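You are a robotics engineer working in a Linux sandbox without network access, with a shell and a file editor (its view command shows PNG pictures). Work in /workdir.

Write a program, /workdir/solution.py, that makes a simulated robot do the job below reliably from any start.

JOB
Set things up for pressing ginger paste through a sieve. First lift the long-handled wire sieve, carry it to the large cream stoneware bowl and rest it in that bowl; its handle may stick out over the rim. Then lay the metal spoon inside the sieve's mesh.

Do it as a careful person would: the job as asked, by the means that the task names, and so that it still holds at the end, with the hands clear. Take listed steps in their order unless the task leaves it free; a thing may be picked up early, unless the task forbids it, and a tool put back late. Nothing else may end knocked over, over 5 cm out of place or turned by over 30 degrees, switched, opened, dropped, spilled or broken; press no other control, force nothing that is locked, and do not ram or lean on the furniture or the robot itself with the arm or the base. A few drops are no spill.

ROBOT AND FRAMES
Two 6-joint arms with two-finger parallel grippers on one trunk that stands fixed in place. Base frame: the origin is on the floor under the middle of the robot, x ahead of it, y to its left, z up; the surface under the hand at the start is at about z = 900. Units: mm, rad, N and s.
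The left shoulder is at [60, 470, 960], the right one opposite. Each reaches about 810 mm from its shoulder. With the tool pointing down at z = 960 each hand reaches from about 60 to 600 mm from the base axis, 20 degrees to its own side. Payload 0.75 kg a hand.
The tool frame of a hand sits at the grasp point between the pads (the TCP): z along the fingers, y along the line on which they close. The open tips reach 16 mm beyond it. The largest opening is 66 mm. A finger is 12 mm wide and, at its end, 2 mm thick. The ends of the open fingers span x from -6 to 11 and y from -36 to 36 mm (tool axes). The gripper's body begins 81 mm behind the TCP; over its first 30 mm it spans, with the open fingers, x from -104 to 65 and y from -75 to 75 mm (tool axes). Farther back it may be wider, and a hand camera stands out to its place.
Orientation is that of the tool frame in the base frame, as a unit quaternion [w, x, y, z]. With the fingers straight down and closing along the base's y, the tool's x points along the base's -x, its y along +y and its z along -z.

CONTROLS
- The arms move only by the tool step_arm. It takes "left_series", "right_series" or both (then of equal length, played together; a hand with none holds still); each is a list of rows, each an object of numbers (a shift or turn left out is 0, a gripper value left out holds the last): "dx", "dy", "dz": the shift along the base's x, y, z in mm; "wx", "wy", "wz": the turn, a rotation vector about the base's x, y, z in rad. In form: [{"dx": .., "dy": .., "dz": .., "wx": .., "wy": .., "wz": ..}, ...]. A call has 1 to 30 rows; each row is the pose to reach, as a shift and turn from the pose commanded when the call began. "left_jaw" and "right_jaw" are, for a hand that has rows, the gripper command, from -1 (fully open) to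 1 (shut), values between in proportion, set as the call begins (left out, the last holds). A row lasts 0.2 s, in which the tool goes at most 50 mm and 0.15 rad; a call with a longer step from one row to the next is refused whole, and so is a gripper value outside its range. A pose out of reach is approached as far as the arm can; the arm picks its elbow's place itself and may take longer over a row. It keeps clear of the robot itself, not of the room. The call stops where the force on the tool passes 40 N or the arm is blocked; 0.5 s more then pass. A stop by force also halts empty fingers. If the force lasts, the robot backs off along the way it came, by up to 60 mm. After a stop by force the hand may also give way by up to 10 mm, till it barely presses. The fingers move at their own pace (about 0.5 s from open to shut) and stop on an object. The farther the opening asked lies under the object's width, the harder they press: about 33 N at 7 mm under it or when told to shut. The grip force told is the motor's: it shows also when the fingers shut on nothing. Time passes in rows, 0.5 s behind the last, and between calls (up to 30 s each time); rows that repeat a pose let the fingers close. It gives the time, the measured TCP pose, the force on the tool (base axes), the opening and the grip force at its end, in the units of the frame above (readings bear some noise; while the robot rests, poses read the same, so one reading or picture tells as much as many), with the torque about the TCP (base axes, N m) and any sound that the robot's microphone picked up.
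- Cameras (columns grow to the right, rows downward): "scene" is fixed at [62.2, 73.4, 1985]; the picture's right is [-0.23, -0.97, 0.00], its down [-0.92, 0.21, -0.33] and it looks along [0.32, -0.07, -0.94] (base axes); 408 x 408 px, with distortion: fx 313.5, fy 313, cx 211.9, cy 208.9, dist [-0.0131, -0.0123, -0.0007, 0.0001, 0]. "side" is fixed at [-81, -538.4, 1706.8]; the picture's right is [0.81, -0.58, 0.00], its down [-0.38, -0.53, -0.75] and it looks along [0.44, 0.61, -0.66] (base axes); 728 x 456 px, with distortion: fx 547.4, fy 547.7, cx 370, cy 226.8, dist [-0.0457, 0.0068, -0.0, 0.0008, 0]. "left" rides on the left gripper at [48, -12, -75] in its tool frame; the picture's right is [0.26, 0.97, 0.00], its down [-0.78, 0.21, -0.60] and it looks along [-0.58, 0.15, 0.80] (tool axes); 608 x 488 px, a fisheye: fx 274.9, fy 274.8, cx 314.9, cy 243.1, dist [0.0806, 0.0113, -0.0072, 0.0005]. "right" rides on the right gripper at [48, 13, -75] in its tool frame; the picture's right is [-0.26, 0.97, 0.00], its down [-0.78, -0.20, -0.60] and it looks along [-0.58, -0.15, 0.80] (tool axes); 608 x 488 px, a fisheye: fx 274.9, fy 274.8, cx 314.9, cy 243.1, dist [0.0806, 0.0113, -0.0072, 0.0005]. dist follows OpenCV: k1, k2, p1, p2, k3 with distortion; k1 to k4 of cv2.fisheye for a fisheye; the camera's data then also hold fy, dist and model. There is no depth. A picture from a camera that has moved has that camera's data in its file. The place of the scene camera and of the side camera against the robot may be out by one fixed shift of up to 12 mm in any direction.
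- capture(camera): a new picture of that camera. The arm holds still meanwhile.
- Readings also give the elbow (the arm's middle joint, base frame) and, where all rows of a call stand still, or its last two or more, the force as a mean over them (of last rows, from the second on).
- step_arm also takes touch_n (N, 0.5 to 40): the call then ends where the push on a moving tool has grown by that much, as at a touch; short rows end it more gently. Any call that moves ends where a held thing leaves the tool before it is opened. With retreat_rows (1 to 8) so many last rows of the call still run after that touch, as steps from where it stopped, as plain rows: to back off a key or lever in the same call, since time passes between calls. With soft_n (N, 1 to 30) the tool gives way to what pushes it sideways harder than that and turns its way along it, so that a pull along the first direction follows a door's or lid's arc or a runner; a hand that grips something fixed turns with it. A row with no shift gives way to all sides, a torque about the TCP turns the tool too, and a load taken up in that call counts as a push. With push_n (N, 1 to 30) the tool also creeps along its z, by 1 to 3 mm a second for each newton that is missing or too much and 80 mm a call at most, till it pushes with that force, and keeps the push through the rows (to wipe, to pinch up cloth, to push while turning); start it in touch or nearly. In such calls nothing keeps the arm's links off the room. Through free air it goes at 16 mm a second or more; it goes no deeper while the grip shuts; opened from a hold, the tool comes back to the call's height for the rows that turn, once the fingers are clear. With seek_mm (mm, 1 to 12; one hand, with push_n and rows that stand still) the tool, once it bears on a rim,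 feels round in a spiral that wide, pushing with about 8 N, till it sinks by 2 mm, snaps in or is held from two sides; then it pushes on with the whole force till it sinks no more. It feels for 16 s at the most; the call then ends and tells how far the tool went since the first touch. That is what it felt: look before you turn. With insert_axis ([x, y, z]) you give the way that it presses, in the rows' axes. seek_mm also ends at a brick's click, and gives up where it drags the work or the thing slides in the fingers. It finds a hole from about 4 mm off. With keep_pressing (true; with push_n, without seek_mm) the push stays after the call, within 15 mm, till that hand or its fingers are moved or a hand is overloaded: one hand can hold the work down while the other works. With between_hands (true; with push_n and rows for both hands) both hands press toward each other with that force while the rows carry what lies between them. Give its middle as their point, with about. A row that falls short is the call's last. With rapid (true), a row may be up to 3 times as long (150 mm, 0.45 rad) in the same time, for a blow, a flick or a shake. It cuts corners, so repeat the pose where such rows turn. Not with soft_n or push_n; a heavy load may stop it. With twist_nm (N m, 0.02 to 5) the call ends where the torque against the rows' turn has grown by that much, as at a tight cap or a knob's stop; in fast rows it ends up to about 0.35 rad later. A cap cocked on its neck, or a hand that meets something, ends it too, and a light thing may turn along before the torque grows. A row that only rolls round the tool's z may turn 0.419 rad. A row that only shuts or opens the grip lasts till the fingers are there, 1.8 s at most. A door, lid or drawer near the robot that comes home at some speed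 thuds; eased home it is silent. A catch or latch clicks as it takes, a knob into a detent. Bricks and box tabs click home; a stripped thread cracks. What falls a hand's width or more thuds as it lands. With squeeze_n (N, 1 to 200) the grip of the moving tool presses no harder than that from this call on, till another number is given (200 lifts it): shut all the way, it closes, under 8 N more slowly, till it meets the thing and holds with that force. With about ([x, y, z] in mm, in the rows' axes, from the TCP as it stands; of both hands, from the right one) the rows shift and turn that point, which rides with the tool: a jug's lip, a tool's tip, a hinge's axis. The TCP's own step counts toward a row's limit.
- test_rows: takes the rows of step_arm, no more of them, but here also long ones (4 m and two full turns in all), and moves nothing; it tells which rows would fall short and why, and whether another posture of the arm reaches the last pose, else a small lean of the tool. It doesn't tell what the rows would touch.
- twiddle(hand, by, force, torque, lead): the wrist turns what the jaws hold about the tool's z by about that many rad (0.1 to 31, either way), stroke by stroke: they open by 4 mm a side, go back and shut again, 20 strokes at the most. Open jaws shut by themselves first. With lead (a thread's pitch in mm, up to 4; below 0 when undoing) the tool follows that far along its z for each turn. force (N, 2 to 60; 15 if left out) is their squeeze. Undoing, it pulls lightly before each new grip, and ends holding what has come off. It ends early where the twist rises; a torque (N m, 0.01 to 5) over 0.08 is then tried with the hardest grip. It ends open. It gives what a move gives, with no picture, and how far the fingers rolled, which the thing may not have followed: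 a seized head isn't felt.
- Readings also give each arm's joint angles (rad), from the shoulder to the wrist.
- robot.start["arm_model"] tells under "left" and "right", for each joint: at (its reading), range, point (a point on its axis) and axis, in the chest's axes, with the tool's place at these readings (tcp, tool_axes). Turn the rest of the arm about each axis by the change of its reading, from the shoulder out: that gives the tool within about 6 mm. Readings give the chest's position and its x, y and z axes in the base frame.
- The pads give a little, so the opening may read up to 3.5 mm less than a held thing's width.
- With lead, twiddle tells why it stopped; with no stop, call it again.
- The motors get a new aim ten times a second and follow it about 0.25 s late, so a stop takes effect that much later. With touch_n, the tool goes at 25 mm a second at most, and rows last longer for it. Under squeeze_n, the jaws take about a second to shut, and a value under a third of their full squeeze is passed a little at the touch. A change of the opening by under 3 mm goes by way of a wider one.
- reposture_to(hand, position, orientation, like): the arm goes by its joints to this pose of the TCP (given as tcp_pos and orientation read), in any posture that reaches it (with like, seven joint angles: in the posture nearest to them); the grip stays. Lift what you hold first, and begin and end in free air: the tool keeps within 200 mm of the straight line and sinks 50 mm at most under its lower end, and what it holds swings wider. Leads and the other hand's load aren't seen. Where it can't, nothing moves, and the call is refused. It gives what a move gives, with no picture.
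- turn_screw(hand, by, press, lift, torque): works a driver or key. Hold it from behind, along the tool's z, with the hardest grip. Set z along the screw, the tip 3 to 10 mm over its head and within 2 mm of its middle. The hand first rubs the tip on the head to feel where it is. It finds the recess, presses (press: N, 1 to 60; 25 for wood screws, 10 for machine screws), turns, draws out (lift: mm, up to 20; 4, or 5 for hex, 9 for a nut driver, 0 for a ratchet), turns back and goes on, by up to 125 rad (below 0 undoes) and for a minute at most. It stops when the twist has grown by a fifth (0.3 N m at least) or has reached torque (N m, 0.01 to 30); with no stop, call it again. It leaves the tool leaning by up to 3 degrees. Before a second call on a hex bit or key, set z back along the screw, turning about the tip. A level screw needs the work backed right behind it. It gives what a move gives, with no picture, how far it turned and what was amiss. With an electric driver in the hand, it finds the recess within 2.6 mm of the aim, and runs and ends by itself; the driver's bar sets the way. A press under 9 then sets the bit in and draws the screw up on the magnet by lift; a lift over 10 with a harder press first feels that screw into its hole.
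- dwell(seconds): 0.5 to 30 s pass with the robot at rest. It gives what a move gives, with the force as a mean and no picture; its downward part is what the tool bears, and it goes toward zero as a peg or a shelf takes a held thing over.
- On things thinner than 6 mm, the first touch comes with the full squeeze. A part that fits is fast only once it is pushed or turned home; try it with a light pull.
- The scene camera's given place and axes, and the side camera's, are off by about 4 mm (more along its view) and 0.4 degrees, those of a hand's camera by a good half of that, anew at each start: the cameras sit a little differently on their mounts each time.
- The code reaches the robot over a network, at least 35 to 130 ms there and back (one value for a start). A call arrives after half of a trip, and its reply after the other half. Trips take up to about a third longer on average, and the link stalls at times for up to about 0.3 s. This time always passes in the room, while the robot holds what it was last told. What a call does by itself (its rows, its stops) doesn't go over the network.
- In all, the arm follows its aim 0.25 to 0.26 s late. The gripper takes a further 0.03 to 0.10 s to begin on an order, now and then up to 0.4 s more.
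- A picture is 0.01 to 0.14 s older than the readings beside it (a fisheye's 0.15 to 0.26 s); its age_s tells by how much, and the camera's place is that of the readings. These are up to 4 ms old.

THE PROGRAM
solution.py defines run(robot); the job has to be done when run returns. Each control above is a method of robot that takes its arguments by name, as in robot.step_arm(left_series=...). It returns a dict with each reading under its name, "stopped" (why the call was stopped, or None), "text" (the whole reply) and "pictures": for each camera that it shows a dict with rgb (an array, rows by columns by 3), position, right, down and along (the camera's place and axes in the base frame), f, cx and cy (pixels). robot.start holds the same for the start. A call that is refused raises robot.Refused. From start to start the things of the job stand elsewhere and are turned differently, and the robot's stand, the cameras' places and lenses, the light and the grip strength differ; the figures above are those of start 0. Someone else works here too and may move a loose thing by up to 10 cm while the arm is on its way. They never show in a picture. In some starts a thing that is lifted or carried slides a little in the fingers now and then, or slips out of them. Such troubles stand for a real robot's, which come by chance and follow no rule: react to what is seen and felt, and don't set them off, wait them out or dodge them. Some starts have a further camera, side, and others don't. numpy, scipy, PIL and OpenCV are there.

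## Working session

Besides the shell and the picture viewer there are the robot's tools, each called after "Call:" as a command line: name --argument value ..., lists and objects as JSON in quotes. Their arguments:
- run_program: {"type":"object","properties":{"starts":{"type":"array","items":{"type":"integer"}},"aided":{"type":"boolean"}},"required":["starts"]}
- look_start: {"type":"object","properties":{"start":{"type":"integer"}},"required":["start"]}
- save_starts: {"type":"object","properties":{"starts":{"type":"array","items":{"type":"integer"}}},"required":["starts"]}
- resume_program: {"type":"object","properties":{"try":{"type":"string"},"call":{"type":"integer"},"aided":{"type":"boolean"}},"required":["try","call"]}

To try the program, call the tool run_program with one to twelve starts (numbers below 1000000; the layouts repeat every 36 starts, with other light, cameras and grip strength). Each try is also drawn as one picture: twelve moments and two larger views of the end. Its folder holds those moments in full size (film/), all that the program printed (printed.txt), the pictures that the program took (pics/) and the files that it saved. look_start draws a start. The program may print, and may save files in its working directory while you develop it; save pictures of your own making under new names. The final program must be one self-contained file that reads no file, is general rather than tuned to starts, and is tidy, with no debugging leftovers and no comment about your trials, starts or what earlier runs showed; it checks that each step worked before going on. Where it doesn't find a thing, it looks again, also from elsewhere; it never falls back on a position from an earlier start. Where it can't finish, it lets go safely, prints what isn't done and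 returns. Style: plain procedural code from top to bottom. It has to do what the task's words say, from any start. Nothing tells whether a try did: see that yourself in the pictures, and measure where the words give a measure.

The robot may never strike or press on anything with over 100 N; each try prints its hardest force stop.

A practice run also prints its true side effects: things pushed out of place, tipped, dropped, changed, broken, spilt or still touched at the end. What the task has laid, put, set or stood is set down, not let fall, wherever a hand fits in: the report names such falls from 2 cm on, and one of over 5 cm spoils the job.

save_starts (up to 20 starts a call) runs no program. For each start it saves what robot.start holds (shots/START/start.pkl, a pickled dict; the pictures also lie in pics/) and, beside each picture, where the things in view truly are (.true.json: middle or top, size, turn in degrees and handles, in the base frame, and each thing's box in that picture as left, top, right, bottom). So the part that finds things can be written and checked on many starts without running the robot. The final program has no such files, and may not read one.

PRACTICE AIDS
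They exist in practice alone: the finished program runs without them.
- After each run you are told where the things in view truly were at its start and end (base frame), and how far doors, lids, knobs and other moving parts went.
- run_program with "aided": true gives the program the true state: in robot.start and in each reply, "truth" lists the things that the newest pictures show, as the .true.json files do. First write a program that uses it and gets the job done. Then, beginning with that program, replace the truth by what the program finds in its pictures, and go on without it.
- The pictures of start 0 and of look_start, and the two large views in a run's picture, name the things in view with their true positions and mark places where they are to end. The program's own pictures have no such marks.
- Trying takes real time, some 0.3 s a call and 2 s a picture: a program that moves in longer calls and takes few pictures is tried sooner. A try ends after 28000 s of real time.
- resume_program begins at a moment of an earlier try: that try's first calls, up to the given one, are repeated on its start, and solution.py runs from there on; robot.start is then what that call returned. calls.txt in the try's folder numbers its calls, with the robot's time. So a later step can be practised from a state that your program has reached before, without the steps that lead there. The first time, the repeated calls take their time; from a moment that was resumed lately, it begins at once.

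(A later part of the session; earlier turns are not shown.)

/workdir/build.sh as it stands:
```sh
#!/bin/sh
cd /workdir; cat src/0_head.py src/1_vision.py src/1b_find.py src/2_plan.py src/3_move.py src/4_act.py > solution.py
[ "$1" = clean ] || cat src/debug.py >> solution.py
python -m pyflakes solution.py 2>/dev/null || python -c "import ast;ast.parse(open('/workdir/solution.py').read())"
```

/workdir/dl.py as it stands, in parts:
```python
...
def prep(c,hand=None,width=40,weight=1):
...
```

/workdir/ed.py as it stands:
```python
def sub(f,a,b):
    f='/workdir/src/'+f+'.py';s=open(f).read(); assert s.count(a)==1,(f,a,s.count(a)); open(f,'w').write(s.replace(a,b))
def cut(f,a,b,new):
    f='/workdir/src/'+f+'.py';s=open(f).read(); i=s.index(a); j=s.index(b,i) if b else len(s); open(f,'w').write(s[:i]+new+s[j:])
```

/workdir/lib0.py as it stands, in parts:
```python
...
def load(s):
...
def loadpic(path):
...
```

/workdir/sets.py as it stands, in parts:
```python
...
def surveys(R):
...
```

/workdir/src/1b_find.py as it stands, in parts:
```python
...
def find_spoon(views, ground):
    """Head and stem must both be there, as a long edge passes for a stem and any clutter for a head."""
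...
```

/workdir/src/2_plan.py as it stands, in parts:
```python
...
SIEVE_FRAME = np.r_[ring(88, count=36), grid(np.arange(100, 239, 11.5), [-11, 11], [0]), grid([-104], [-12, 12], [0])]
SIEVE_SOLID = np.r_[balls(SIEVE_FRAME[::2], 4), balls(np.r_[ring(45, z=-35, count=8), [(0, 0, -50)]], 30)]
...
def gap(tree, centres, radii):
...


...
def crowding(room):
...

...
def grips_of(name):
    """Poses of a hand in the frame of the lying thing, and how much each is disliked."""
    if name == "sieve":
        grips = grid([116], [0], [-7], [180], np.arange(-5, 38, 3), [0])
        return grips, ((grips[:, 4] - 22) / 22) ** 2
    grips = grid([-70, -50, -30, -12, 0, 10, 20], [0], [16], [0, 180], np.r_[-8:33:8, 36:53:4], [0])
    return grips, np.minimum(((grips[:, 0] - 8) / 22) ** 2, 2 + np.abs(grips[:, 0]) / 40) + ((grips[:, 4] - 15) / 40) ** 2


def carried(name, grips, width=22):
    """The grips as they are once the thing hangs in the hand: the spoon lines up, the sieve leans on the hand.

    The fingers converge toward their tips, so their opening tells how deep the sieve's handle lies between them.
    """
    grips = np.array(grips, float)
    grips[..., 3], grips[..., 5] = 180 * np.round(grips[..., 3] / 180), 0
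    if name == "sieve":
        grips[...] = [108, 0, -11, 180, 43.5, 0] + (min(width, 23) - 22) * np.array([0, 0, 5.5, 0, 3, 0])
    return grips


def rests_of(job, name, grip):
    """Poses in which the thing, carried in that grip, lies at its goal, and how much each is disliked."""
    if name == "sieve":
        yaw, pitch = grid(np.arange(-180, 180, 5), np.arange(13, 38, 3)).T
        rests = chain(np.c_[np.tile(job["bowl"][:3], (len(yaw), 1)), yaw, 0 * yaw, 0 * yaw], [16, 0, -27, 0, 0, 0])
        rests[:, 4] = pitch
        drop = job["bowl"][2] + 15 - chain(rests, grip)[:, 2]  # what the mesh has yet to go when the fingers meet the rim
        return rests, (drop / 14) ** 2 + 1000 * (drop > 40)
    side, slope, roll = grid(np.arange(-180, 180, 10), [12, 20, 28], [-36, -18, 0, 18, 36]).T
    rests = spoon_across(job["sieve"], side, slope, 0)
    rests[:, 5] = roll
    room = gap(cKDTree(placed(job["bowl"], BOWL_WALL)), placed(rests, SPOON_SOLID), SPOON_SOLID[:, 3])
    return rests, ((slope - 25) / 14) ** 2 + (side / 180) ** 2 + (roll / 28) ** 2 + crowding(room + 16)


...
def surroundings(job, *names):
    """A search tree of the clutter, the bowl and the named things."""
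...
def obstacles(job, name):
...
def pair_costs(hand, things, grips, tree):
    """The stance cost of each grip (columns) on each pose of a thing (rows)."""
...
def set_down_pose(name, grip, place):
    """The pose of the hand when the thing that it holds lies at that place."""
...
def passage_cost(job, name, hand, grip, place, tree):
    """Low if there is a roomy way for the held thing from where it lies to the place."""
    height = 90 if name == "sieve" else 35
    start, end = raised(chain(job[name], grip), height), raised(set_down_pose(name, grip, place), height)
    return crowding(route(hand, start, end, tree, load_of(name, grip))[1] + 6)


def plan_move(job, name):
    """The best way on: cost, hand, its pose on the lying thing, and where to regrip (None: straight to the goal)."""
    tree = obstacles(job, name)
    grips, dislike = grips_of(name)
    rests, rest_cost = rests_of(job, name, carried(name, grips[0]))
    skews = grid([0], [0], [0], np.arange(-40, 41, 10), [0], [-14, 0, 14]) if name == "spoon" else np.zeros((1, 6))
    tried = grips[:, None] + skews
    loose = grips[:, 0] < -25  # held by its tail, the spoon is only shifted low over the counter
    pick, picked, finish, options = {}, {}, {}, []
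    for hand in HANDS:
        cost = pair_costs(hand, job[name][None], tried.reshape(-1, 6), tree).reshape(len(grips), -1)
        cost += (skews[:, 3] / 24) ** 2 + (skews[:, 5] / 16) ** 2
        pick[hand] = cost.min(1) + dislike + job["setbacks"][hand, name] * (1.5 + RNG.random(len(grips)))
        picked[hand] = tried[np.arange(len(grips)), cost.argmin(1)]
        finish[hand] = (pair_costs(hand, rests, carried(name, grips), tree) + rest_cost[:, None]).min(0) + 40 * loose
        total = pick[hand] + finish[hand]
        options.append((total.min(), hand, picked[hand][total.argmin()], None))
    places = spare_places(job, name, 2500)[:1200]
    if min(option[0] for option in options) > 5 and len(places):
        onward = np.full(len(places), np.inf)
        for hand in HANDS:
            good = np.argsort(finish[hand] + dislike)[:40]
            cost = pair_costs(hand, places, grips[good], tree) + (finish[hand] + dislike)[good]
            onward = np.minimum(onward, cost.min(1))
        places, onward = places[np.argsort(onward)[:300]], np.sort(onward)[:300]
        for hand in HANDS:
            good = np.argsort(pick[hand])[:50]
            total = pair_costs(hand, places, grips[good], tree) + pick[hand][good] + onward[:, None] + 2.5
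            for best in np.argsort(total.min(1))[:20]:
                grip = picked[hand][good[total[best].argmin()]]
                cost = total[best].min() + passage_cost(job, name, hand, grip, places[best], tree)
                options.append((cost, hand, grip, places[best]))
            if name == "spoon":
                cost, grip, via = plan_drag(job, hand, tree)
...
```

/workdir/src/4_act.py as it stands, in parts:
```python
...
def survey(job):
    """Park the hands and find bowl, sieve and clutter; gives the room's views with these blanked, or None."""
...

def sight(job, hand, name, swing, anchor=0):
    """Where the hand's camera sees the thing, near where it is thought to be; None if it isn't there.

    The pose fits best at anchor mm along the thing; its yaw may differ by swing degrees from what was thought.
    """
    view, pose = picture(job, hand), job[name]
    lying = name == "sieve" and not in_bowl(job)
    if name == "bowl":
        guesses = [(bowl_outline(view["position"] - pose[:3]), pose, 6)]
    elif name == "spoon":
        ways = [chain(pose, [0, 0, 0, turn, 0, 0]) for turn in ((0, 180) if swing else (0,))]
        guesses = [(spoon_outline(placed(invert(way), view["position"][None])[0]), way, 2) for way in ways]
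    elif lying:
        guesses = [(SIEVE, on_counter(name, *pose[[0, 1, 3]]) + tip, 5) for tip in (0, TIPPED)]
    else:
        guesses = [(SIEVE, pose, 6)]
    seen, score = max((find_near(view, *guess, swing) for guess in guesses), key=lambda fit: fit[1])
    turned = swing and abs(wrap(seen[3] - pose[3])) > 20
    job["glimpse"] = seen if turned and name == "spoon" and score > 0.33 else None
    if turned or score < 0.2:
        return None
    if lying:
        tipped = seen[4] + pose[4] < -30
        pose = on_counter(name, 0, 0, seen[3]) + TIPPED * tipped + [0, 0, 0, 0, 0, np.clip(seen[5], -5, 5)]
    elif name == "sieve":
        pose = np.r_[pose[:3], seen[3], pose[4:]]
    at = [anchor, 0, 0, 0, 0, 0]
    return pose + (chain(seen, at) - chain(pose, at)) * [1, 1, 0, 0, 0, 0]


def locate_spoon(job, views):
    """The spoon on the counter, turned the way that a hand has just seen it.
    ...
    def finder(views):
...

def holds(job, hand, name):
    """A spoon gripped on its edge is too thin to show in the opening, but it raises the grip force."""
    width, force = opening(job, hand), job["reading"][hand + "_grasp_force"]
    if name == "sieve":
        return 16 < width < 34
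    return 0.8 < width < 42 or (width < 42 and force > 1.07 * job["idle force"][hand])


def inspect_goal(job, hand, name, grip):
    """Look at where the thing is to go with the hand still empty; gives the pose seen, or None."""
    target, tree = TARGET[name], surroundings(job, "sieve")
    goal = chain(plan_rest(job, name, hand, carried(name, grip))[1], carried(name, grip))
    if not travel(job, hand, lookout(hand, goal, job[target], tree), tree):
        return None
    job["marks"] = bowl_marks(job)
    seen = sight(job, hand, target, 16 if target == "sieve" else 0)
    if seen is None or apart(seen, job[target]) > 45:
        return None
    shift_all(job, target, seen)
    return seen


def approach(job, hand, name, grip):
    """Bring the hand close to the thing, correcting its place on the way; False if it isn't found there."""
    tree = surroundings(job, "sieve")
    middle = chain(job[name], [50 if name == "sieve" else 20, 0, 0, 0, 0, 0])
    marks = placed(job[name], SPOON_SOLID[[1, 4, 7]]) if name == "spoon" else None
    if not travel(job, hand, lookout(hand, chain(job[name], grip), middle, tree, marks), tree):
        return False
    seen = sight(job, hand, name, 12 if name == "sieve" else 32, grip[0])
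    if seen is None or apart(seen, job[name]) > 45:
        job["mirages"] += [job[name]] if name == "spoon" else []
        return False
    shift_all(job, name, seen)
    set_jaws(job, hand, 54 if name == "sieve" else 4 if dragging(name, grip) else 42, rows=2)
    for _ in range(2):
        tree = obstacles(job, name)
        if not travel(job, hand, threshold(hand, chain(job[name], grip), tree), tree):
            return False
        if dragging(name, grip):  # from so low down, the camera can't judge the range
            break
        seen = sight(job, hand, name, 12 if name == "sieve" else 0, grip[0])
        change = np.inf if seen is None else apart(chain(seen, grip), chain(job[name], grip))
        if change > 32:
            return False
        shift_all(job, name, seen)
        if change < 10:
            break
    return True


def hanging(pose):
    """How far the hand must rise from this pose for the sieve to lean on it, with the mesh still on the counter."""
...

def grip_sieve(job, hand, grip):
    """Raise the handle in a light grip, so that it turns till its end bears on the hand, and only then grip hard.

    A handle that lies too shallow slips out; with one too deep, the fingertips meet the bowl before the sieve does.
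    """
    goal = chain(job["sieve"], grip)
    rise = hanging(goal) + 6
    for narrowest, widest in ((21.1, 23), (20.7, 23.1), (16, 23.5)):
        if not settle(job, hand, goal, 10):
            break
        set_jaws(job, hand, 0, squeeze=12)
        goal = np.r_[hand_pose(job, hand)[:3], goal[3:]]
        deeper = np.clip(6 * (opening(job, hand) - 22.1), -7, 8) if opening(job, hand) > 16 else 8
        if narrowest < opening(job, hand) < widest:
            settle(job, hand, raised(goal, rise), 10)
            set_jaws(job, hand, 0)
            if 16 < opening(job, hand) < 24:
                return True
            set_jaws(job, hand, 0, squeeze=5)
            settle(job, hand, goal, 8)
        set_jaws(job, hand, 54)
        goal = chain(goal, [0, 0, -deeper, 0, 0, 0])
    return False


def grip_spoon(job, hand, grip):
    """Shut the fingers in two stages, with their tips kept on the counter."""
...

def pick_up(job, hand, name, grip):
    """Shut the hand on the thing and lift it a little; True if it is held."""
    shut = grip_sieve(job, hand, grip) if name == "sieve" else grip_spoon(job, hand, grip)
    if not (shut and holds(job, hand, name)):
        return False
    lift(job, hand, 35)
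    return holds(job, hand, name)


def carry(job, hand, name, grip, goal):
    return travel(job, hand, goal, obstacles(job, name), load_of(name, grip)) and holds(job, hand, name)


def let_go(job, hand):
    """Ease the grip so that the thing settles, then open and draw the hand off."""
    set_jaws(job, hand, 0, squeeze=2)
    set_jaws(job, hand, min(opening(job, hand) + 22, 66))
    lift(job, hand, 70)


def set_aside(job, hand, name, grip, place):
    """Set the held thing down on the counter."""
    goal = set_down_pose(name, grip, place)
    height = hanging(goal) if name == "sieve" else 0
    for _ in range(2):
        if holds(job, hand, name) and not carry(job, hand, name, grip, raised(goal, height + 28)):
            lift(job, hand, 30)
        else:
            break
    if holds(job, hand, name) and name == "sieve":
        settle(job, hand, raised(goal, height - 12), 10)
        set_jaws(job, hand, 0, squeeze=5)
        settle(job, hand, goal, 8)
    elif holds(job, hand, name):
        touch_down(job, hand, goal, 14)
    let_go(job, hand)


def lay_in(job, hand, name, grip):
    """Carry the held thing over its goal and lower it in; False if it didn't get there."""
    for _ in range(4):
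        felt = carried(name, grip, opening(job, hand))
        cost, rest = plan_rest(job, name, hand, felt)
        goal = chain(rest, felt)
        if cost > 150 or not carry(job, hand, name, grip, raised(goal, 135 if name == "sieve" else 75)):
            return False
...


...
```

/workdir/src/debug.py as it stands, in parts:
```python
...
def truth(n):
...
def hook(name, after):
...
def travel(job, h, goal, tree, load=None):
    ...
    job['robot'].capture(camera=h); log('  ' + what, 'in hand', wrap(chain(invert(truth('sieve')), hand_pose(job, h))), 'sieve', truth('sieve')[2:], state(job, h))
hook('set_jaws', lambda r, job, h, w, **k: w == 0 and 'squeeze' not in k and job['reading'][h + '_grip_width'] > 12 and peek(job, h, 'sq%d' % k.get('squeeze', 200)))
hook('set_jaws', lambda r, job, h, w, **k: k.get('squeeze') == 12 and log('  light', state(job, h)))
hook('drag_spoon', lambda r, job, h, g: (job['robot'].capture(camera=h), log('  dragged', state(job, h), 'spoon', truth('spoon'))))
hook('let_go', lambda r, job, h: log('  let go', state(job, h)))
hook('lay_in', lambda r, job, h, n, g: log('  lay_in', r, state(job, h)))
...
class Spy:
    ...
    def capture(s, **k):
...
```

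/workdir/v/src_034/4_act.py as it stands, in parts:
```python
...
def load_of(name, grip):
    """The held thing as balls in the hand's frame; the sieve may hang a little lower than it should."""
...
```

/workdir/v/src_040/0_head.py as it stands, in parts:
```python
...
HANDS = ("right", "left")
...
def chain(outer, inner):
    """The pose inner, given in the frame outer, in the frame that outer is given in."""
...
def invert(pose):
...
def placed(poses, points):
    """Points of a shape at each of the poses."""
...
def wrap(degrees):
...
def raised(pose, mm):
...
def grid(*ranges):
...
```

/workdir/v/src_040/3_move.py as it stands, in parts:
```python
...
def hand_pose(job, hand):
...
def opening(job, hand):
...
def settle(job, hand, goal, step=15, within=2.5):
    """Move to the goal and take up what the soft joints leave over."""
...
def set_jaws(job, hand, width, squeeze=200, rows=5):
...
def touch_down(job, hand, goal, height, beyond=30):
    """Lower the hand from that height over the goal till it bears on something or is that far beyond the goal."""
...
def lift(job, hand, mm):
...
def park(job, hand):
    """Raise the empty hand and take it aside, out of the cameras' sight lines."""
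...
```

```bash
cd /workdir; sed -i "s/^CAMS = .*/CAMS = ('scene', 'side')/" src/debug.py; grep "^SURVEY bowl" runs/046_start1017/log.txt | head -2; grep "^SURVEY bowl" runs/046_start1043/log.txt | head -4; ls runs/046_start1017/pics | grep png | head -20 | tr '\n' ' '; cat t_plan.py | head -30; python film.py 2 046_start1017:3,11 046_start1043:3,5
```

```text
SURVEY bowl 0.91 [-3 12 0 0] | sieve_in_bowl 0.29 [12 -90 -139 22] | sieve 0.46 [9 6 0 0] | rea 1.5[542 -374] | jar 0.4[656 -292] | bot 0.4[688 -231] | tub 0.6[433 -577] | pan 0.8[672 117]
SURVEY bowl 0.91 [-3 12 0 0] | sieve_in_bowl 0.28 [-48 -119 31 22] | sieve 0.47 [12 10 -1 0] | rea 1.5[543 -379] | jar 0.4[654 -293] | bot 0.4[687 -230] | tub 0.7[429 -574] | pan 1.0[667 115]
SURVEY bowl 0.91 [-6 9 0 0] | sieve_in_bowl 0.34 [65 -85 84 22] | sieve 0.59 [-8 10 1 0] | rea 0.8[572 -178] | jar 0.3[691 -92] | bot 0.4[726 -27] | tub 0.7[459 -377] | pan 1.1[701 312]
SURVEY bowl 0.91 [-4 10 0 0] | sieve_in_bowl 0.34 [-9 -54 84 22] | sieve 0.54 [-10 9 -0 -0] | rea 0.8[571 -179] | jar 0.2[691 -92] | bot 0.4[727 -26] | tub 0.7[460 -380] | pan 1.2[700 307]
SURVEY bowl 0.91 [-4 10 0 0] | sieve_in_bowl 0.35 [-9 -50 83 22] | sieve 0.54 [-10 9 -0 -0] | rea 0.9[570 -180] | jar 0.2[684 -89] | bot 0.4[727 -26] | tub 0.7[460 -380] | pan 1.2[701 310]
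SURVEY bowl 0.91 [-4 10 0 0] | sieve_in_bowl 0.34 [-4 -52 81 22] | sieve 0.55 [-7 8 -1 -0] | rea 0.8[587 -170] | jar 0.2[684 -88] | bot 0.4[726 -27] | tub 0.7[460 -379] | pan 1.2[700 307]
000_left.png 000_right.png 000_scene.png 000_side.png 006_scene.png 007_right.png 008_left.png 015_scene.png 016_right.png 020_right.png 025_right.png 029_scene.png 030_right.png 031_left.png 032_scene.png 033_right.png 034_left.png 035_scene.png 036_right.png 037_left.png import sys,time
from dl import *
from lib0 import load
np.set_printoptions(suppress=True,precision=0,linewidth=190)
def cyl(x,y,r,top): return np.vstack([ring(q,z=z,count=max(6,int(q/1.5)))+[x,y,0] for z in np.arange(top,899,-12) for q in ([r] if z<top else np.arange(r,0,-12))])
def clutter(s):
    d,tr=load(s);m=np.array(tr['batter tub']['centre'][:2])-[73,-305] if 'batter tub' in tr else np.array(tr['yellow citrus reamer']['centre'][:2])-[174,-107]
    P=[cyl(73,-305,92,1108),cyl(73,-215,20,1108),cyl(174,-107,62,1030),cyl(174,-107,25,1055),cyl(110,-68,15,1020),cyl(294,-23,37,1028),cyl(328,40,32,1060),cyl(328,40,18,1100),cyl(269,-156,45,994),
       grid(np.arange(190,431,12),np.arange(310,441,12),[940,965]),grid(np.arange(370,480,12),np.arange(-110,50,12),np.arange(900,1101,25))]
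    return np.vstack(P)+[*m,0],tr
def things(tr):
    b=np.r_[tr['stoneware mixing bowl']['centre'][:2],1025,0,0,0]
    y=tr['sieve']['yaw'];m=np.array(tr['sieve']['centre'][:2])-63*np.array([np.cos(np.radians(y)),np.sin(np.radians(y))])
    return b,np.r_[m,980,y,-6.3,0],np.r_[tr['spoon']['centre'][:2],900,tr['spoon']['yaw'],0,0]
if __name__=='__main__':
  for s in range(36):
    C,tr=clutter(s);b,sv,sp=things(tr)
    tree=cKDTree(np.vstack([C,placed(b,BOWL_WALL)]))
    out='%2d'%s
    for hand in HANDS:
        G=grid([118],[0],[0],[0,180],np.arange(-20,52,4),[0])
        r=clearance(hand,chain(sv,G),tree)
        out+=' | '+hand[0]+' sieve '+''.join(' %d:[%d,%d]'%(f,G[(r>12)&(G[:,3]==f),4].min(),G[(r>12)&(G[:,3]==f),4].max()) for f in(0,180) if ((r>12)&(G[:,3]==f)).any())
    print(out)
    for hand in HANDS:
        G=grid([-80,-60,-40,-20,0,15],[0],[15],np.r_[np.arange(-30,31,10),180+np.arange(-30,31,10)],np.arange(-8,49,4),[0])
        r=clearance(hand,chain(sp,G),tree);i=np.argmax(np.minimum(r,30)-abs(wrap(2*G[:,3]))*.05)
        print('      spoon',hand,'n',(r>12).sum(),'fwd',((r>12)&(G[:,3]<90)).sum(),'best %.0f'%r[i],G[i])
```

View /workdir/v/b.png

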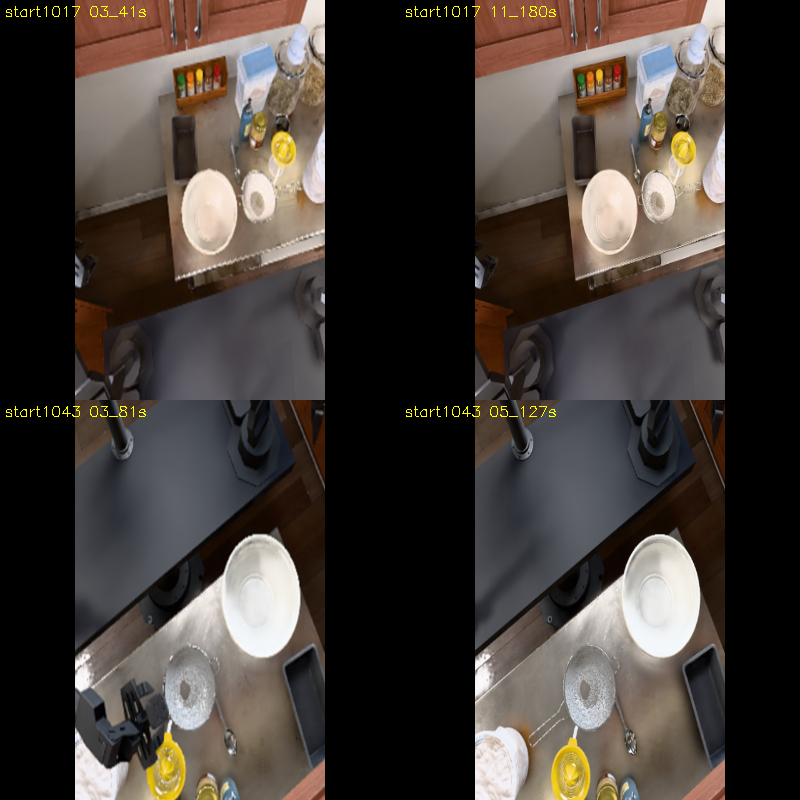

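```bash
cd /workdir; cat mkprobe.sh; cat p8.py | head -40
```

```text
#!/bin/sh
# mkprobe.sh file : library + debug hooks + probe's run
cd /workdir; cat src/0_head.py src/1_vision.py src/1b_find.py src/2_plan.py src/3_move.py src/4_act.py $1 src/debug.py > solution.py
def run(robot):
    job={'robot':robot,'reading':robot.start};h='right'
    def rep(w):
        robot.capture(camera='scene');s=truth('sieve');b=truth('bowl');l=chain(invert(np.r_[b[:3],s[3],0,0]),s);t=chain(invert(np.r_[b[:3],s[3],0,0]),hand_pose(job,h))
        print(w,'tcp r%.0f z%.0f pitch %.0f'%(t[0],t[2],hand_pose(job,h)[4]),'w%.1f'%opening(job,h),'sieve',l[[0,1,2,4,5]],'bowl',b[:2])
    rep('start');b=truth('bowl')
    for r,th in PLAN:
        g=chain(np.r_[b[:3],YAW+180,0,0],[-r,0,16,0,th,0])
        settle(job,h,raised(g,45),12)
        if r==PLAN[0][0]: set_jaws(job,h,0,squeeze=9)
        settle(job,h,raised(g,20),12);sink(job,h,g[2]-50);rep('r%d th%d'%(r,th))
        if (r,th)!=PLAN[-1]: lift(job,h,45)
    let_go(job,h);rep('end')
YAW=-125;PLAN=[(120,26),(110,30),(100,34),(90,38),(95,36)]
```

```bash
cd /workdir; cat > p9.py <<'E'
def run(robot):
    job={'robot':robot,'reading':robot.start};h='right'
    def rep(w):
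        robot.capture(camera='scene');s=truth('sieve')
        print(w,'w%.1f g%.0f'%(opening(job,h),job['reading'][h+'_grasp_force']),'sieve',s,'in hand',wrap(chain(invert(s),hand_pose(job,h))))
    park(job,h)
    for phi,dz,lean in ((-90,-6,15),(-110,-12,20),(-70,0,10),(-90,-8,0)):
        robot.capture(camera='scene');s=truth('sieve')
        g=np.array([83*np.cos(np.radians(phi)),83*np.sin(np.radians(phi)),dz,phi+270,0,-lean]);G=chain(s,g)
        print('grip',g,G)
        set_jaws(job,h,46,rows=2);settle(job,h,raised(G,70),30)
        robot.capture(camera='scene');s=truth('sieve');G=chain(s,g)
        settle(job,h,raised(G,45),30);robot.capture(camera=h);settle(job,h,G,10);rep(' at')
        set_jaws(job,h,0,squeeze=20);rep(' shut');G=hand_pose(job,h)
        settle(job,h,raised(G,40),10);rep(' up');robot.capture(camera='side')
        for k in (1,-1): settle(job,h,raised(G,40)+[0,20*k,0,10*k,0,0],30)
        rep(' shaken')
        settle(job,h,raised(G,25),12);set_jaws(job,h,0,squeeze=12);rep(' 12N')
        settle(job,h,G,8);rep(' down');let_go(job,h);rep(' free')
E
./mkprobe.sh p9.py
```

```text
(no output)
```

Call:
run_program --starts '[1028]' --aided true

```text
start 1028: the program ran to its end; ended at 148 s after 144 calls; force stops 0; side effects: none; picture: runs/047_start1028/film.png
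truly, at the start (base frame, mm): sieve middle [350.0, -230.0, 946.0], turned -90.0 degrees; stoneware mixing bowl middle [400.0, 70.0, 962.0], turned -90.0 degrees; spoon middle [579.0, -65.0, 909.0], turned -93.0 degrees; batter tub lid middle [423.0, -535.0, 1105.0], turned -90.0 degrees; yellow citrus reamer middle [524.0, -337.0, 1030.0], turned -90.0 degrees; juicer cup middle [516.0, -336.0, 961.0], turned -90.0 degrees; batter tub middle [423.0, -535.0, 1003.0], turned -90.0 degrees; gold jar lid middle [644.0, -253.0, 1022.0], turned -70.0 degrees; hand soap pump middle [675.0, -186.0, 1091.0], slid to -0.0 (shut 0.0, open 12.0); ginger paste jar middle [644.0, -253.0, 962.0], turned -70.0 degrees; steel milk jug middle [619.0, -386.0, 947.0], turned -150.0 degrees; front lid clip middle [738.0, -266.0, 1100.0], turned to 0.0 degrees (shut 0.0, open 110.0)
truly, at the end (base frame, mm): sieve middle [368.0, -216.0, 939.0], turned -78.0 degrees; stoneware mixing bowl middle [404.0, 76.0, 962.0], turned -87.0 degrees; spoon middle [579.0, -65.0, 909.0], turned -93.0 degrees; yellow citrus reamer middle [524.0, -337.0, 1030.0], turned -90.0 degrees; juicer cup middle [516.0, -336.0, 961.0], turned -90.0 degrees; gold jar lid middle [644.0, -253.0, 1022.0], turned -70.0 degrees; ginger paste jar middle [644.0, -253.0, 962.0], turned -70.0 degrees; batter tub middle [423.0, -535.0, 1003.0], turned -90.0 degrees; batter tub lid middle [423.0, -535.0, 1105.0], turned -90.0 degrees; hand soap pump middle [675.0, -186.0, 1091.0], slid to -0.0 (shut 0.0, open 12.0); hand soap bottle middle [683.0, -190.0, 986.0], turned -65.0 degrees; steel milk jug middle [619.0, -386.0, 947.0], turned -150.0 degrees
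truly, parts that move: hand soap pump slides from 0 (shut) to 12 (open) mm: -0 at the start, -0 to -0 on the way, -0 at the end; front lid clip turns from 0 (shut) to 110 (open) degrees: 0 at the start, 0 to 0 on the way, 0 at the end
-87.  -10.    1.] in hand [  1. -85. -10. 177.  -4. -15.]
 free w25.1 g0 sieve [ 353. -164.  983.  -87.  -10.    1.] in hand [-13. -83.  59. 177.  -4. -16.]
grip [-28. -78. -12. 160.   0. -20.] [ 273. -138.  976.   73.   10.  -17.]
 at w46.1 g0 sieve [ 353. -164.  983.  -87.  -10.    1.] in hand [-28. -77. -12. 160.  -0. -20.]
 shut w2.6 g18 sieve [ 355. -157.  987.  -81.   -9.    3.] in hand [-29. -78. -14. 154.   1. -18.]
 up w2.6 g18 sieve [ 356. -157. 1026.  -81.   -8.    4.] in hand [-30. -78. -14. 154.   1. -17.]
 shaken w2.6 g16 sieve [ 349. -192. 1025.  -91.   -9.    5.] in hand [-30. -77. -11. 153.  -1. -16.]
 12N w2.7 g11 sieve [ 354. -158. 1009.  -81.   -9.    4.] in hand [-30. -78. -14. 154.  -0. -17.]
 down w2.7 g12 sieve [ 354. -157.  983.  -81.   -9.    4.] in hand [-29. -77. -11. 153.  -0. -17.]
 free w25.0 g0 sieve [ 355. -159.  983.  -81.  -11.    3.] in hand [-43. -73.  54. 153.  -1. -19.]
grip [ 28. -78.   0. 200.   0. -10.] [ 283. -198.  974.  119.    9.  -16.]
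 at w46.1 g0 sieve [ 355. -159.  983.  -81.  -11.    3.] in hand [  29.  -78.   -1. -160.   -0.  -10.]
 shut w3.8 g18 sieve [ 359. -160.  983.  -83.  -11.    2.] in hand [  30.  -81.   -2. -157.   -1.  -10.]
 up w3.0 g16 sieve [ 358. -163. 1014.  -84.   -7.    3.] in hand [  28.  -79.    5. -157.    2.  -11.]
 shaken w3.0 g16 sieve [ 366. -193. 1017.  -93.  -13.   -2.] in hand [  30.  -81.   -1. -157.   -5.  -13.]
 12N w3.0 g12 sieve [ 358. -158. 1000.  -82.  -13.   -3.] in hand [  29.  -81.   -1. -158.   -4.  -14.]
 down w3.8 g14 sieve [ 358. -158.  985.  -82.  -15.    0.] in hand [  30.  -81.   -3. -158.   -5.  -11.]
 free w26.7 g0 sieve [ 357. -169.  988.  -82.  -21.    4.] in hand [  -2.  -74.   61. -158.  -10.   -5.]
grip [  0. -83.  -8. 180.   0.   0.] [ 275. -176.  975.   98.   21.   -4.]
 at w45.8 g0 sieve [ 357. -169.  988.  -82.  -21.    4.] in hand [  -0.  -83.   -7. -180.    0.    0.]
 shut w6.2 g25 sieve [ 353. -167.  988.  -80.  -20.    3.] in hand [  1. -80.  -9. 178.   1.  -1.]
 up w2.6 g16 sieve [ 354. -158. 1004.  -80.  -19.  -13.] in hand [ -0. -84.  -7. 179.   2. -17.]
 shaken w2.6 g17 sieve [ 357. -194. 1003.  -90.  -23.  -13.] in hand [ -1. -84.  -7. 178.  -2. -17.]
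 12N w2.7 g12 sieve [ 354. -158.  988.  -79.  -21.  -12.] in hand [ -2. -83.  -5. 179.   1. -16.]
 down w6.6 g14 sieve [ 352. -163.  987.  -77.  -21.    4.] in hand [  0. -80.  -8. 177.   0.  -1.]
 free w30.2 g0 sieve [ 355. -165.  988.  -78.  -21.    4.] in hand [-21. -77.  53. 176.  -1.  -0.]
```

```bash
cd /workdir; cp -r src v/src_046
cat > e_tmp.py <<'E'
from ed import *
cut('2_plan','''    if name == "sieve":
        grips = grid([116]''','''    grips = grid([-70''','''    if name == "sieve":
        handle = grid([116], [0], [-7], [180], np.arange(-5, 38, 3), [0])
        side, way, pitch = grid(np.r_[-140:-39:20, 40:141:20], [-1, 1], [-15, 0, 15, 30]).T
        rim = np.c_[82 * np.cos(np.radians(side)), 82 * np.sin(np.radians(side)), 0 * side - 14, side + 90 * way, 0 * side]
        rim = chain(np.c_[rim, 18 * way], pitch[:, None] * [0, 0, 0, 0, 1, 0])
        return np.r_[handle, rim], np.r_[0.5 + ((handle[:, 4] - 22) / 22) ** 2, (pitch / 40) ** 2]
''')
cut('2_plan','def carried(','def rests_of','''def by_handle(name, grips):
    return (name == "sieve") & (grips[..., 0] > 100)


def carried(name, grips, width=22):
    """The grips as they are once the thing hangs in the hand: the spoon lines up, the sieve's handle leans on the hand.

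    The fingers converge toward their tips, so their opening tells how deep that handle lies between them.
    """
    grips = np.array(grips, float)
    if name == "spoon":
        grips[..., 3], grips[..., 5] = 180 * np.round(grips[..., 3] / 180), 0
    grips[by_handle(name, grips)] = [108, 0, -11, 180, 43.5, 0] + (min(width, 23) - 22) * np.array([0, 0, 5.5, 0, 3, 0])
    return grips


''')
sub('2_plan','''    height = 90 if name == "sieve" else 35''','''    height = 90 if by_handle(name, grip) else 35''')
sub('2_plan','''    loose = grips[:, 0] < -25  # held by its tail, the spoon is only shifted low over the counter
''','''    final = by_handle(name, grips) if name == "sieve" else grips[:, 0] > -25  # by rim or tail, a thing is only shifted
''')
sub('2_plan','''        finish[hand] = (pair_costs(hand, rests, carried(name, grips), tree) + rest_cost[:, None]).min(0) + 40 * loose
''','''        finish[hand] = np.full(len(grips), np.inf)
        finish[hand][final] = (pair_costs(hand, rests, carried(name, grips[final]), tree) + rest_cost[:, None]).min(0)
''')
sub('2_plan','''            good = np.argsort(finish[hand] + dislike)[:40]
''','''            good = np.argsort(finish[hand] + dislike)[:min(final.sum(), 40)]
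''')
sub('2_plan','''        places, onward = places[np.argsort(onward)[:300]], np.sort(onward)[:300]
''','''        onward += (name == "sieve") * (wrap(places[:, 3] - job[name][3]) / 120) ** 2
        places, onward = places[np.argsort(onward)[:300]], np.sort(onward)[:300]
''')
sub('4_act','def sight(job, hand, name, swing, anchor=0):','def sight(job, hand, name, swing, anchor=(0, 0)):')
sub('4_act','The pose fits best at anchor mm along the thing; its yaw','The pose fits best at the anchor, a point of the thing; its yaw')
sub('4_act','at = [anchor, 0, 0, 0, 0, 0]','at = [*anchor, 0, 0, 0, 0]')
sub('4_act','else 32, grip[0])','else 32, grip[:2])')
sub('4_act','else 0, grip[0])','else 0, grip[:2])')
cut('4_act','def holds(','def inspect_goal','''def holds(job, hand):
    """A spoon gripped on its edge is too thin to show in the opening, but it raises the grip force."""
    width, force = opening(job, hand), job["reading"][hand + "_grasp_force"]
    return width < 42 and (width > 0.8 or force > 1.07 * job["idle force"][hand])


''')
sub('4_act','def grip_sieve(job','def grip_handle(job')
cut('4_act','def pick_up(','def lay_in','''def pick_up(job, hand, name, grip):
    """Shut the hand on the thing and lift it a little; True if it is held."""
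    if name == "spoon":
        shut = grip_spoon(job, hand, grip)
    elif by_handle(name, grip):
        shut = grip_handle(job, hand, grip)
    else:
        shut = settle(job, hand, chain(job["sieve"], grip), 10) and set_jaws(job, hand, 0) and opening(job, hand) < 12
    if not (shut and holds(job, hand)):
        set_jaws(job, hand, 46)
        return False
    lift(job, hand, 35)
    return holds(job, hand)


def carry(job, hand, name, grip, goal):
    return travel(job, hand, goal, obstacles(job, name), load_of(name, grip)) and holds(job, hand)


def let_go(job, hand, name):
    """Ease the grip so that the thing settles, then open and draw the hand off."""
    if holds(job, hand):
        set_jaws(job, hand, 0, squeeze=2)
        set_jaws(job, hand, 46 if name == "sieve" else min(opening(job, hand) + 22, 66))
    lift(job, hand, 70)


def set_aside(job, hand, name, grip, place):
    """Set the held thing down on the counter."""
    goal = set_down_pose(name, grip, place)
    height = hanging(goal) if by_handle(name, grip) else 0
    for _ in range(2):
        if holds(job, hand) and not carry(job, hand, name, grip, raised(goal, height + 28)):
            lift(job, hand, 30)
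        else:
            break
    if holds(job, hand) and by_handle(name, grip):
        settle(job, hand, raised(goal, height - 12), 10)
        set_jaws(job, hand, 0, squeeze=5)
        settle(job, hand, goal, 8)
    elif holds(job, hand):
        touch_down(job, hand, goal, 14)
    let_go(job, hand, name)


''')
sub('4_act','''        let_go(job, hand)
    else:''','''        let_go(job, hand, name)
    else:''')
sub('debug',"hook('let_go', lambda r, job, h: ","hook('let_go', lambda r, job, h, n: ")
sub('debug',"job['reading'][h + '_grip_width'] > 12 and peek","job['reading'][h + '_grip_width'] > 1 and peek")
E
python e_tmp.py; grep -n "holds(\|let_go(" src/4_act.py | wc -l; sed -n '/^def grip_handle/,/^def grip_spoon/p' src/4_act.py
```

```text
11
def grip_handle(job, hand, grip):
    """Raise the handle in a light grip, so that it turns till its end bears on the hand, and only then grip hard.

    A handle that lies too shallow slips out; with one too deep, the fingertips meet the bowl before the sieve does.
    """
    goal = chain(job["sieve"], grip)
    rise = hanging(goal) + 6
    for narrowest, widest in ((21.1, 23), (20.7, 23.1), (16, 23.5)):
        if not settle(job, hand, goal, 10):
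            break
        set_jaws(job, hand, 0, squeeze=12)
        goal = np.r_[hand_pose(job, hand)[:3], goal[3:]]
        deeper = np.clip(6 * (opening(job, hand) - 22.1), -7, 8) if opening(job, hand) > 16 else 8
        if narrowest < opening(job, hand) < widest:
            settle(job, hand, raised(goal, rise), 10)
            set_jaws(job, hand, 0)
            if 16 < opening(job, hand) < 24:
                return True
            set_jaws(job, hand, 0, squeeze=5)
            settle(job, hand, goal, 8)
        set_jaws(job, hand, 54)
        goal = chain(goal, [0, 0, -deeper, 0, 0, 0])
    return False


def grip_spoon(job, hand, grip):
```

```bash
cd /workdir; cat > e_tmp.py <<'E'
from ed import *
sub('4_act','''        set_jaws(job, hand, 46)
        return False''','''        return False''')
sub('4_act','''    if holds(job, hand):
        set_jaws(job, hand, 0, squeeze=2)
        set_jaws(job, hand, 46 if''','''    set_jaws(job, hand, 0, squeeze=2)
    set_jaws(job, hand, 46 if''')
sub('2_plan','[:min(final.sum(), 40)]','[:40]')
E
python e_tmp.py
cat > mkjobs.py <<'E'
from dl import *
from sets import *
import pickle
exec(open('src/3_move.py').read()); exec(open('src/4_act.py').read())
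park=lambda *a:None
def seek(job,finder,views,least): return finder(views)[0]
J={}
for R in sorted(glob.glob('runs/0[1-4]*_start*'),reverse=True):
    L=int(R.split('start')[1])%36; S=surveys(R)
    if L in J or L%2!=int(sys.argv[1]) or not S or not S[0]['scene'].split('/')[-1].startswith('00') or int(R[5:8])<24: continue
    P=S[0]; job={"ground": None, "via": None, "carried": None,"idle force": {}, "mirages": [], "setbacks": Counter()}
    picture=lambda job,n: prep(loadpic(P[n]),n if n in HANDS else None,66)
    room_views=lambda job:[picture(job,'scene'),picture(job,'side')]
    views=survey(job); job['spoon']=find_spoon(views,job['ground'][:3])[0]; job["ground"] = np.r_[job["ground"], job["spoon"][None, :2]][:4]
    J[L]=job
pickle.dump(J,open('v/jobs%s.pkl'%sys.argv[1],'wb')); print(sorted(J))
E
cat > t_moved.py <<'E'
from dl import *
import pickle,copy
np.set_printoptions(precision=0)
J={**pickle.load(open('v/jobs0.pkl','rb')),**pickle.load(open('v/jobs1.pkl','rb'))}
for L in eval(sys.argv[1]):
    for a in range(0,360,45):
        for d in (95,75,55):
            job=copy.deepcopy(J[L]); job['sieve'][:2]+=d*np.array([np.cos(np.radians(a)),np.sin(np.radians(a))])
            room=gap(surroundings(job),placed(job['sieve'],SIEVE_SOLID),SIEVE_SOLID[:,3])
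            if room>0: break
        else: continue
        t0=time.time(); o='L%d a%d d%d room %.0f'%(L,a,d,room)
        for k in range(3):
            c,hand,g,via=plan_move(job,'sieve')
            o+=' | %.1f %s %s'%(c,hand[0],'H%.0f'%g[4] if g[0]>100 else 'R%s'%g[[0,1,3,4]])
            if via is None: break
            o+=' by %s'%wrap(via-job['sieve'])[[0,1,3]]; job['sieve']=via
        if k or c>4: print(o,'%.0fs'%(time.time()-t0),flush=True)
E
export OMP_NUM_THREADS=1; (python mkjobs.py 0 & python mkjobs.py 1; wait); (timeout 330 python t_moved.py "[9,3,20]" > /tmp/o0 & timeout 330 python t_moved.py "[2,10,28]" > /tmp/o1; wait); cat /tmp/o0 /tmp/o1 | tr -s ' ' | sed 's/\. / /g;s/\.\]/]/g'
```

```text
[1, 3, 5, 7, 9, 11, 15, 19]
[0, 2, 4, 6, 8, 10, 14, 20, 22, 24, 28]
L9 a0 d95 room 0 | 6.1 r R[ 14 -81 -170 0] by [-74 -20 -18] | 0.8 r H22 4s
L9 a270 d95 room 0 | 7.1 r R[-14 -81 170 0] by [ 12 83 -15] | 0.8 r H22 4s
L9 a315 d75 room 0 | 7.2 r R[-41 -71 150 0] by [-52 38 -8] | 0.8 r H22 4s
L3 a0 d75 room 3 | 5.0 l R[-41 -71 155 14] by [-73 -52 -91] | 0.8 l H22 4s
L3 a45 d95 room 11 | 5.1 l R[ 41 -71 25 14] by [ -65 -106 -82] | 0.8 l H22 4s
L3 a90 d95 room 1 | 9.0 r H28 by [ 1 -49 -63] | 0.9 l H22 4s
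L3 a135 d95 room 6 | 4.4 l R[ 41 -71 30 0] by [ 67 -89 -74] | 0.9 l H22 4s
L3 a180 d95 room 50 | 4.1 r R[ 63 53 125 14] by [112 33 -63] | 0.9 l H22 4s
L3 a225 d95 room 50 | 4.3 r R[ 63 53 125 14] by [ 77 95 -66] | 0.8 l H22 4s
L3 a270 d95 room 1 | 7.2 l R[-63 -53 135 14] by [ 2 65 -81] | 0.8 l H22 4s
L3 a315 d55 room 1 | 5.3 l R[-63 -53 135 14] by [-30 13 -77] | 0.8 l H22 4s
L20 a0 d75 room 4 | 4.8 r R[ 14 -81 -170 0] by [-50 -23 -17] | 0.8 r H19 4s
L20 a270 d95 room 3 | 7.1 r R[-41 -71 150 0] by [ 6 62 -12] | 0.9 r H16 4s
L20 a315 d75 room 2 | 6.9 r R[ 41 -71 -150 0] by [ 24 54 -29] | 0.8 r H25 4s
L2 a0 d95 room 1 | 6.4 r R[ 14 -81 -170 0] by [-73 -9 -12] | 1.7 r H22 3s
L2 a270 d95 room 2 | 8.2 r R[ 41 -71 -150 0] by [ 7 97 -39] | 1.7 r H22 4s
L2 a315 d75 room 2 | 8.2 r R[ 14 -81 -170 0] by [-31 51 -18] | 1.7 r H22 4s
L10 a0 d75 room 2 | 6.3 r R[ 41 -71 -145 14] by [-69 1 -89] | 1.1 l H28 4s
L10 a45 d75 room 7 | 6.2 r H-5 3s
L10 a270 d95 room 1 | 9.9 r R[ 41 -71 -145 14] by [ 11 73 -96] | 1.0 l H28 4s
L10 a315 d75 room 3 | 8.9 r R[ 63 -53 -125 14] by [-30 36 -95] | 1.0 l H28 4s
L28 a0 d95 room 0 | 8.7 r R[ 41 -71 -145 14] by [-89 -28 -85] | 0.9 l H25 4s
L28 a45 d75 room 2 | 57.9 r R[ 63 -53 -120 28] by [-31 -60 -98] | 0.8 l H22 4s
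L28 a90 d55 room 7 | 15.2 r H31 by [ 6 -47 -111] | 0.8 l H22 4s
L28 a135 d95 room 5 | 4.7 r R[ 63 53 130 0] by [ 85 -63 -79] | 0.9 l H25 4s
L28 a180 d95 room 50 | 4.5 r R[ 63 -53 -125 14] by [ 97 -29 -98] | 0.8 l H22 4s
L28 a225 d95 room 45 | 4.5 r R[ 63 -53 -125 14] by [ 75 50 -84] | 0.9 l H25 4s
L28 a270 d95 room 2 | 8.4 r R[ 63 -53 -125 14] by [ 22 87 -88] | 0.8 l H22 4s
```

```bash
cd /workdir; cat > e_tmp.py <<'E'
from ed import *
sub('2_plan','''    pick, picked, finish, options = {}, {}, {}, []
''','''    hemmed_in = (name == "sieve") * crowding(gap(cKDTree(job["clutter"]), placed(job["sieve"], SIEVE_FRAME), 0))
    pick, picked, finish, options = {}, {}, {}, []
''')
sub('2_plan','''        total = pick[hand] + finish[hand]
''','''        total = pick[hand] + finish[hand] + hemmed_in
''')
E
python e_tmp.py; ./build.sh; for r in 046_start1017 046_start1043; do awk '$4=="capture"{printf "%s:%s ", $1, $2}' runs/$r/calls.txt | cut -c1-130; echo; done; python - <<'E'
from dl import *
import pickle
J={**pickle.load(open('v/jobs0.pkl','rb')),**pickle.load(open('v/jobs1.pkl','rb'))}
print([round(gap(cKDTree(j["clutter"]), placed(j["sieve"], SIEVE_FRAME), 0)) for j in J.values()], gap(cKDTree(np.zeros((0,3))),np.zeros((2,3)),0))
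E
```

```text
5:6.3 6:7.1 7:7.4 12:22.7 13:23.0 16:28.1 20:33.3 23:40.7 24:41.6 25:41.8 26:48.2 27:49.0 28:49.3 29:56.1 30:56.9 31:57.1 32:63.4 

5:7.5 6:8.3 7:8.6 13:25.1 18:31.3 21:38.8 22:39.6 23:39.9 29:56.3 34:65.3 35:66.1 36:66.3 41:82.2 48:92.6 67:127.5 68:128.3 69:128

[41, 45, 44, 47, 48, 75, 52, 47, 42, 48, 47, 51, 46, 45, 46, 43, 52, 42, 57] 80.0
```

Call:
resume_program --try "046_start1017" --call 22 --aided true

```text
start 1017: the program ran to its end; ended at 365 s after 173 calls; force stops 0; side effects: none; picture: runs/048_start1017/film.png
truly, at the start (base frame, mm): sieve middle [350.0, -280.0, 946.0], turned -90.0 degrees; stoneware mixing bowl middle [400.0, 20.0, 962.0], turned -90.0 degrees; spoon middle [588.0, -164.0, 909.0], turned 179.0 degrees; batter tub lid middle [423.0, -585.0, 1105.0], turned -90.0 degrees; yellow citrus reamer middle [524.0, -387.0, 1030.0], turned -90.0 degrees; juicer cup middle [516.0, -386.0, 961.0], turned -90.0 degrees; batter tub middle [423.0, -585.0, 1003.0], turned -90.0 degrees; gold jar lid middle [644.0, -303.0, 1022.0], turned -70.0 degrees; hand soap pump middle [675.0, -236.0, 1091.0], slid to -0.0 (shut 0.0, open 12.0); ginger paste jar middle [644.0, -303.0, 962.0], turned -70.0 degrees
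truly, at the end (base frame, mm): sieve middle [309.0, 8.0, 991.0], turned -173.0 degrees; stoneware mixing bowl middle [399.0, 21.0, 962.0], turned -92.0 degrees; spoon middle [410.0, 48.0, 965.0], turned -119.0 degrees; batter tub lid middle [423.0, -585.0, 1105.0], turned -90.0 degrees; batter tub middle [423.0, -585.0, 1003.0], turned -90.0 degrees; yellow citrus reamer middle [524.0, -387.0, 1030.0], turned -90.0 degrees; juicer cup middle [516.0, -386.0, 961.0], turned -90.0 degrees; spare tub lid middle [577.0, -759.0, 1107.0], turned -90.0 degrees
truly, parts that move: hand soap pump slides from 0 (shut) to 12 (open) mm: -0 at the start, -0 to -0 on the way, -0 at the end; front lid clip turns from 0 (shut) to 110 (open) degrees: 0 at the start, 0 to 0 on the way, 0 at the end; left lid clip turns from 0 (shut) to 110 (open) degrees: 0 at the start, 0 to 0 on the way, 0 at the end
Done: the sieve rests in the bowl and the spoon lies in its mesh.
```

Call:
resume_program --try "046_start1043" --call 20 --aided true

```text
start 1043: the program ran to its end; ended at 625 s after 311 calls; force stops 0; side effects: spoon was let fall 2 cm into its place; picture: runs/049_start1043/film.png
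truly, at the start (base frame, mm): sieve middle [400.0, -80.0, 946.0], turned -90.0 degrees; stoneware mixing bowl middle [418.0, 252.0, 962.0], turned -84.0 degrees; spoon middle [580.0, 20.0, 909.0], turned 0.0 degrees; batter tub lid middle [473.0, -385.0, 1105.0], turned -90.0 degrees; batter tub middle [473.0, -385.0, 1003.0], turned -90.0 degrees; spare tub lid middle [627.0, -559.0, 1107.0], turned -90.0 degrees; spare tub middle [627.0, -562.0, 1004.0], turned -90.0 degrees; yellow citrus reamer middle [574.0, -187.0, 1030.0], turned -90.0 degrees; juicer cup middle [566.0, -186.0, 961.0], turned -90.0 degrees
truly, at the end (base frame, mm): sieve middle [367.0, 328.0, 990.0], turned 127.0 degrees; stoneware mixing bowl middle [418.0, 253.0, 962.0], turned -84.0 degrees; spoon middle [390.0, 308.0, 986.0], turned -48.0 degrees; batter tub lid middle [473.0, -385.0, 1105.0], turned -90.0 degrees; batter tub middle [473.0, -385.0, 1003.0], turned -90.0 degrees; spare tub lid middle [627.0, -559.0, 1107.0], turned -90.0 degrees; spare tub middle [627.0, -562.0, 1004.0], turned -90.0 degrees
truly, parts that move: hand soap pump slides from 0 (shut) to 12 (open) mm: -0 at the start, -0 to -0 on the way, -0 at the end; front lid clip turns from 0 (shut) to 110 (open) degrees: 0 at the start, 0 to 0 on the way, 0 at the end; right lid clip turns from 0 (shut) to 110 (open) degrees: 0 at the start, 0 to 0 on the way, 0 at the end; left lid clip turns from 0 (shut) to 110 (open) degrees: 0 at the start, 0 to 0 on the way, 0 at the end
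Done: the sieve rests in the bowl and the spoon lies in its mesh.
```

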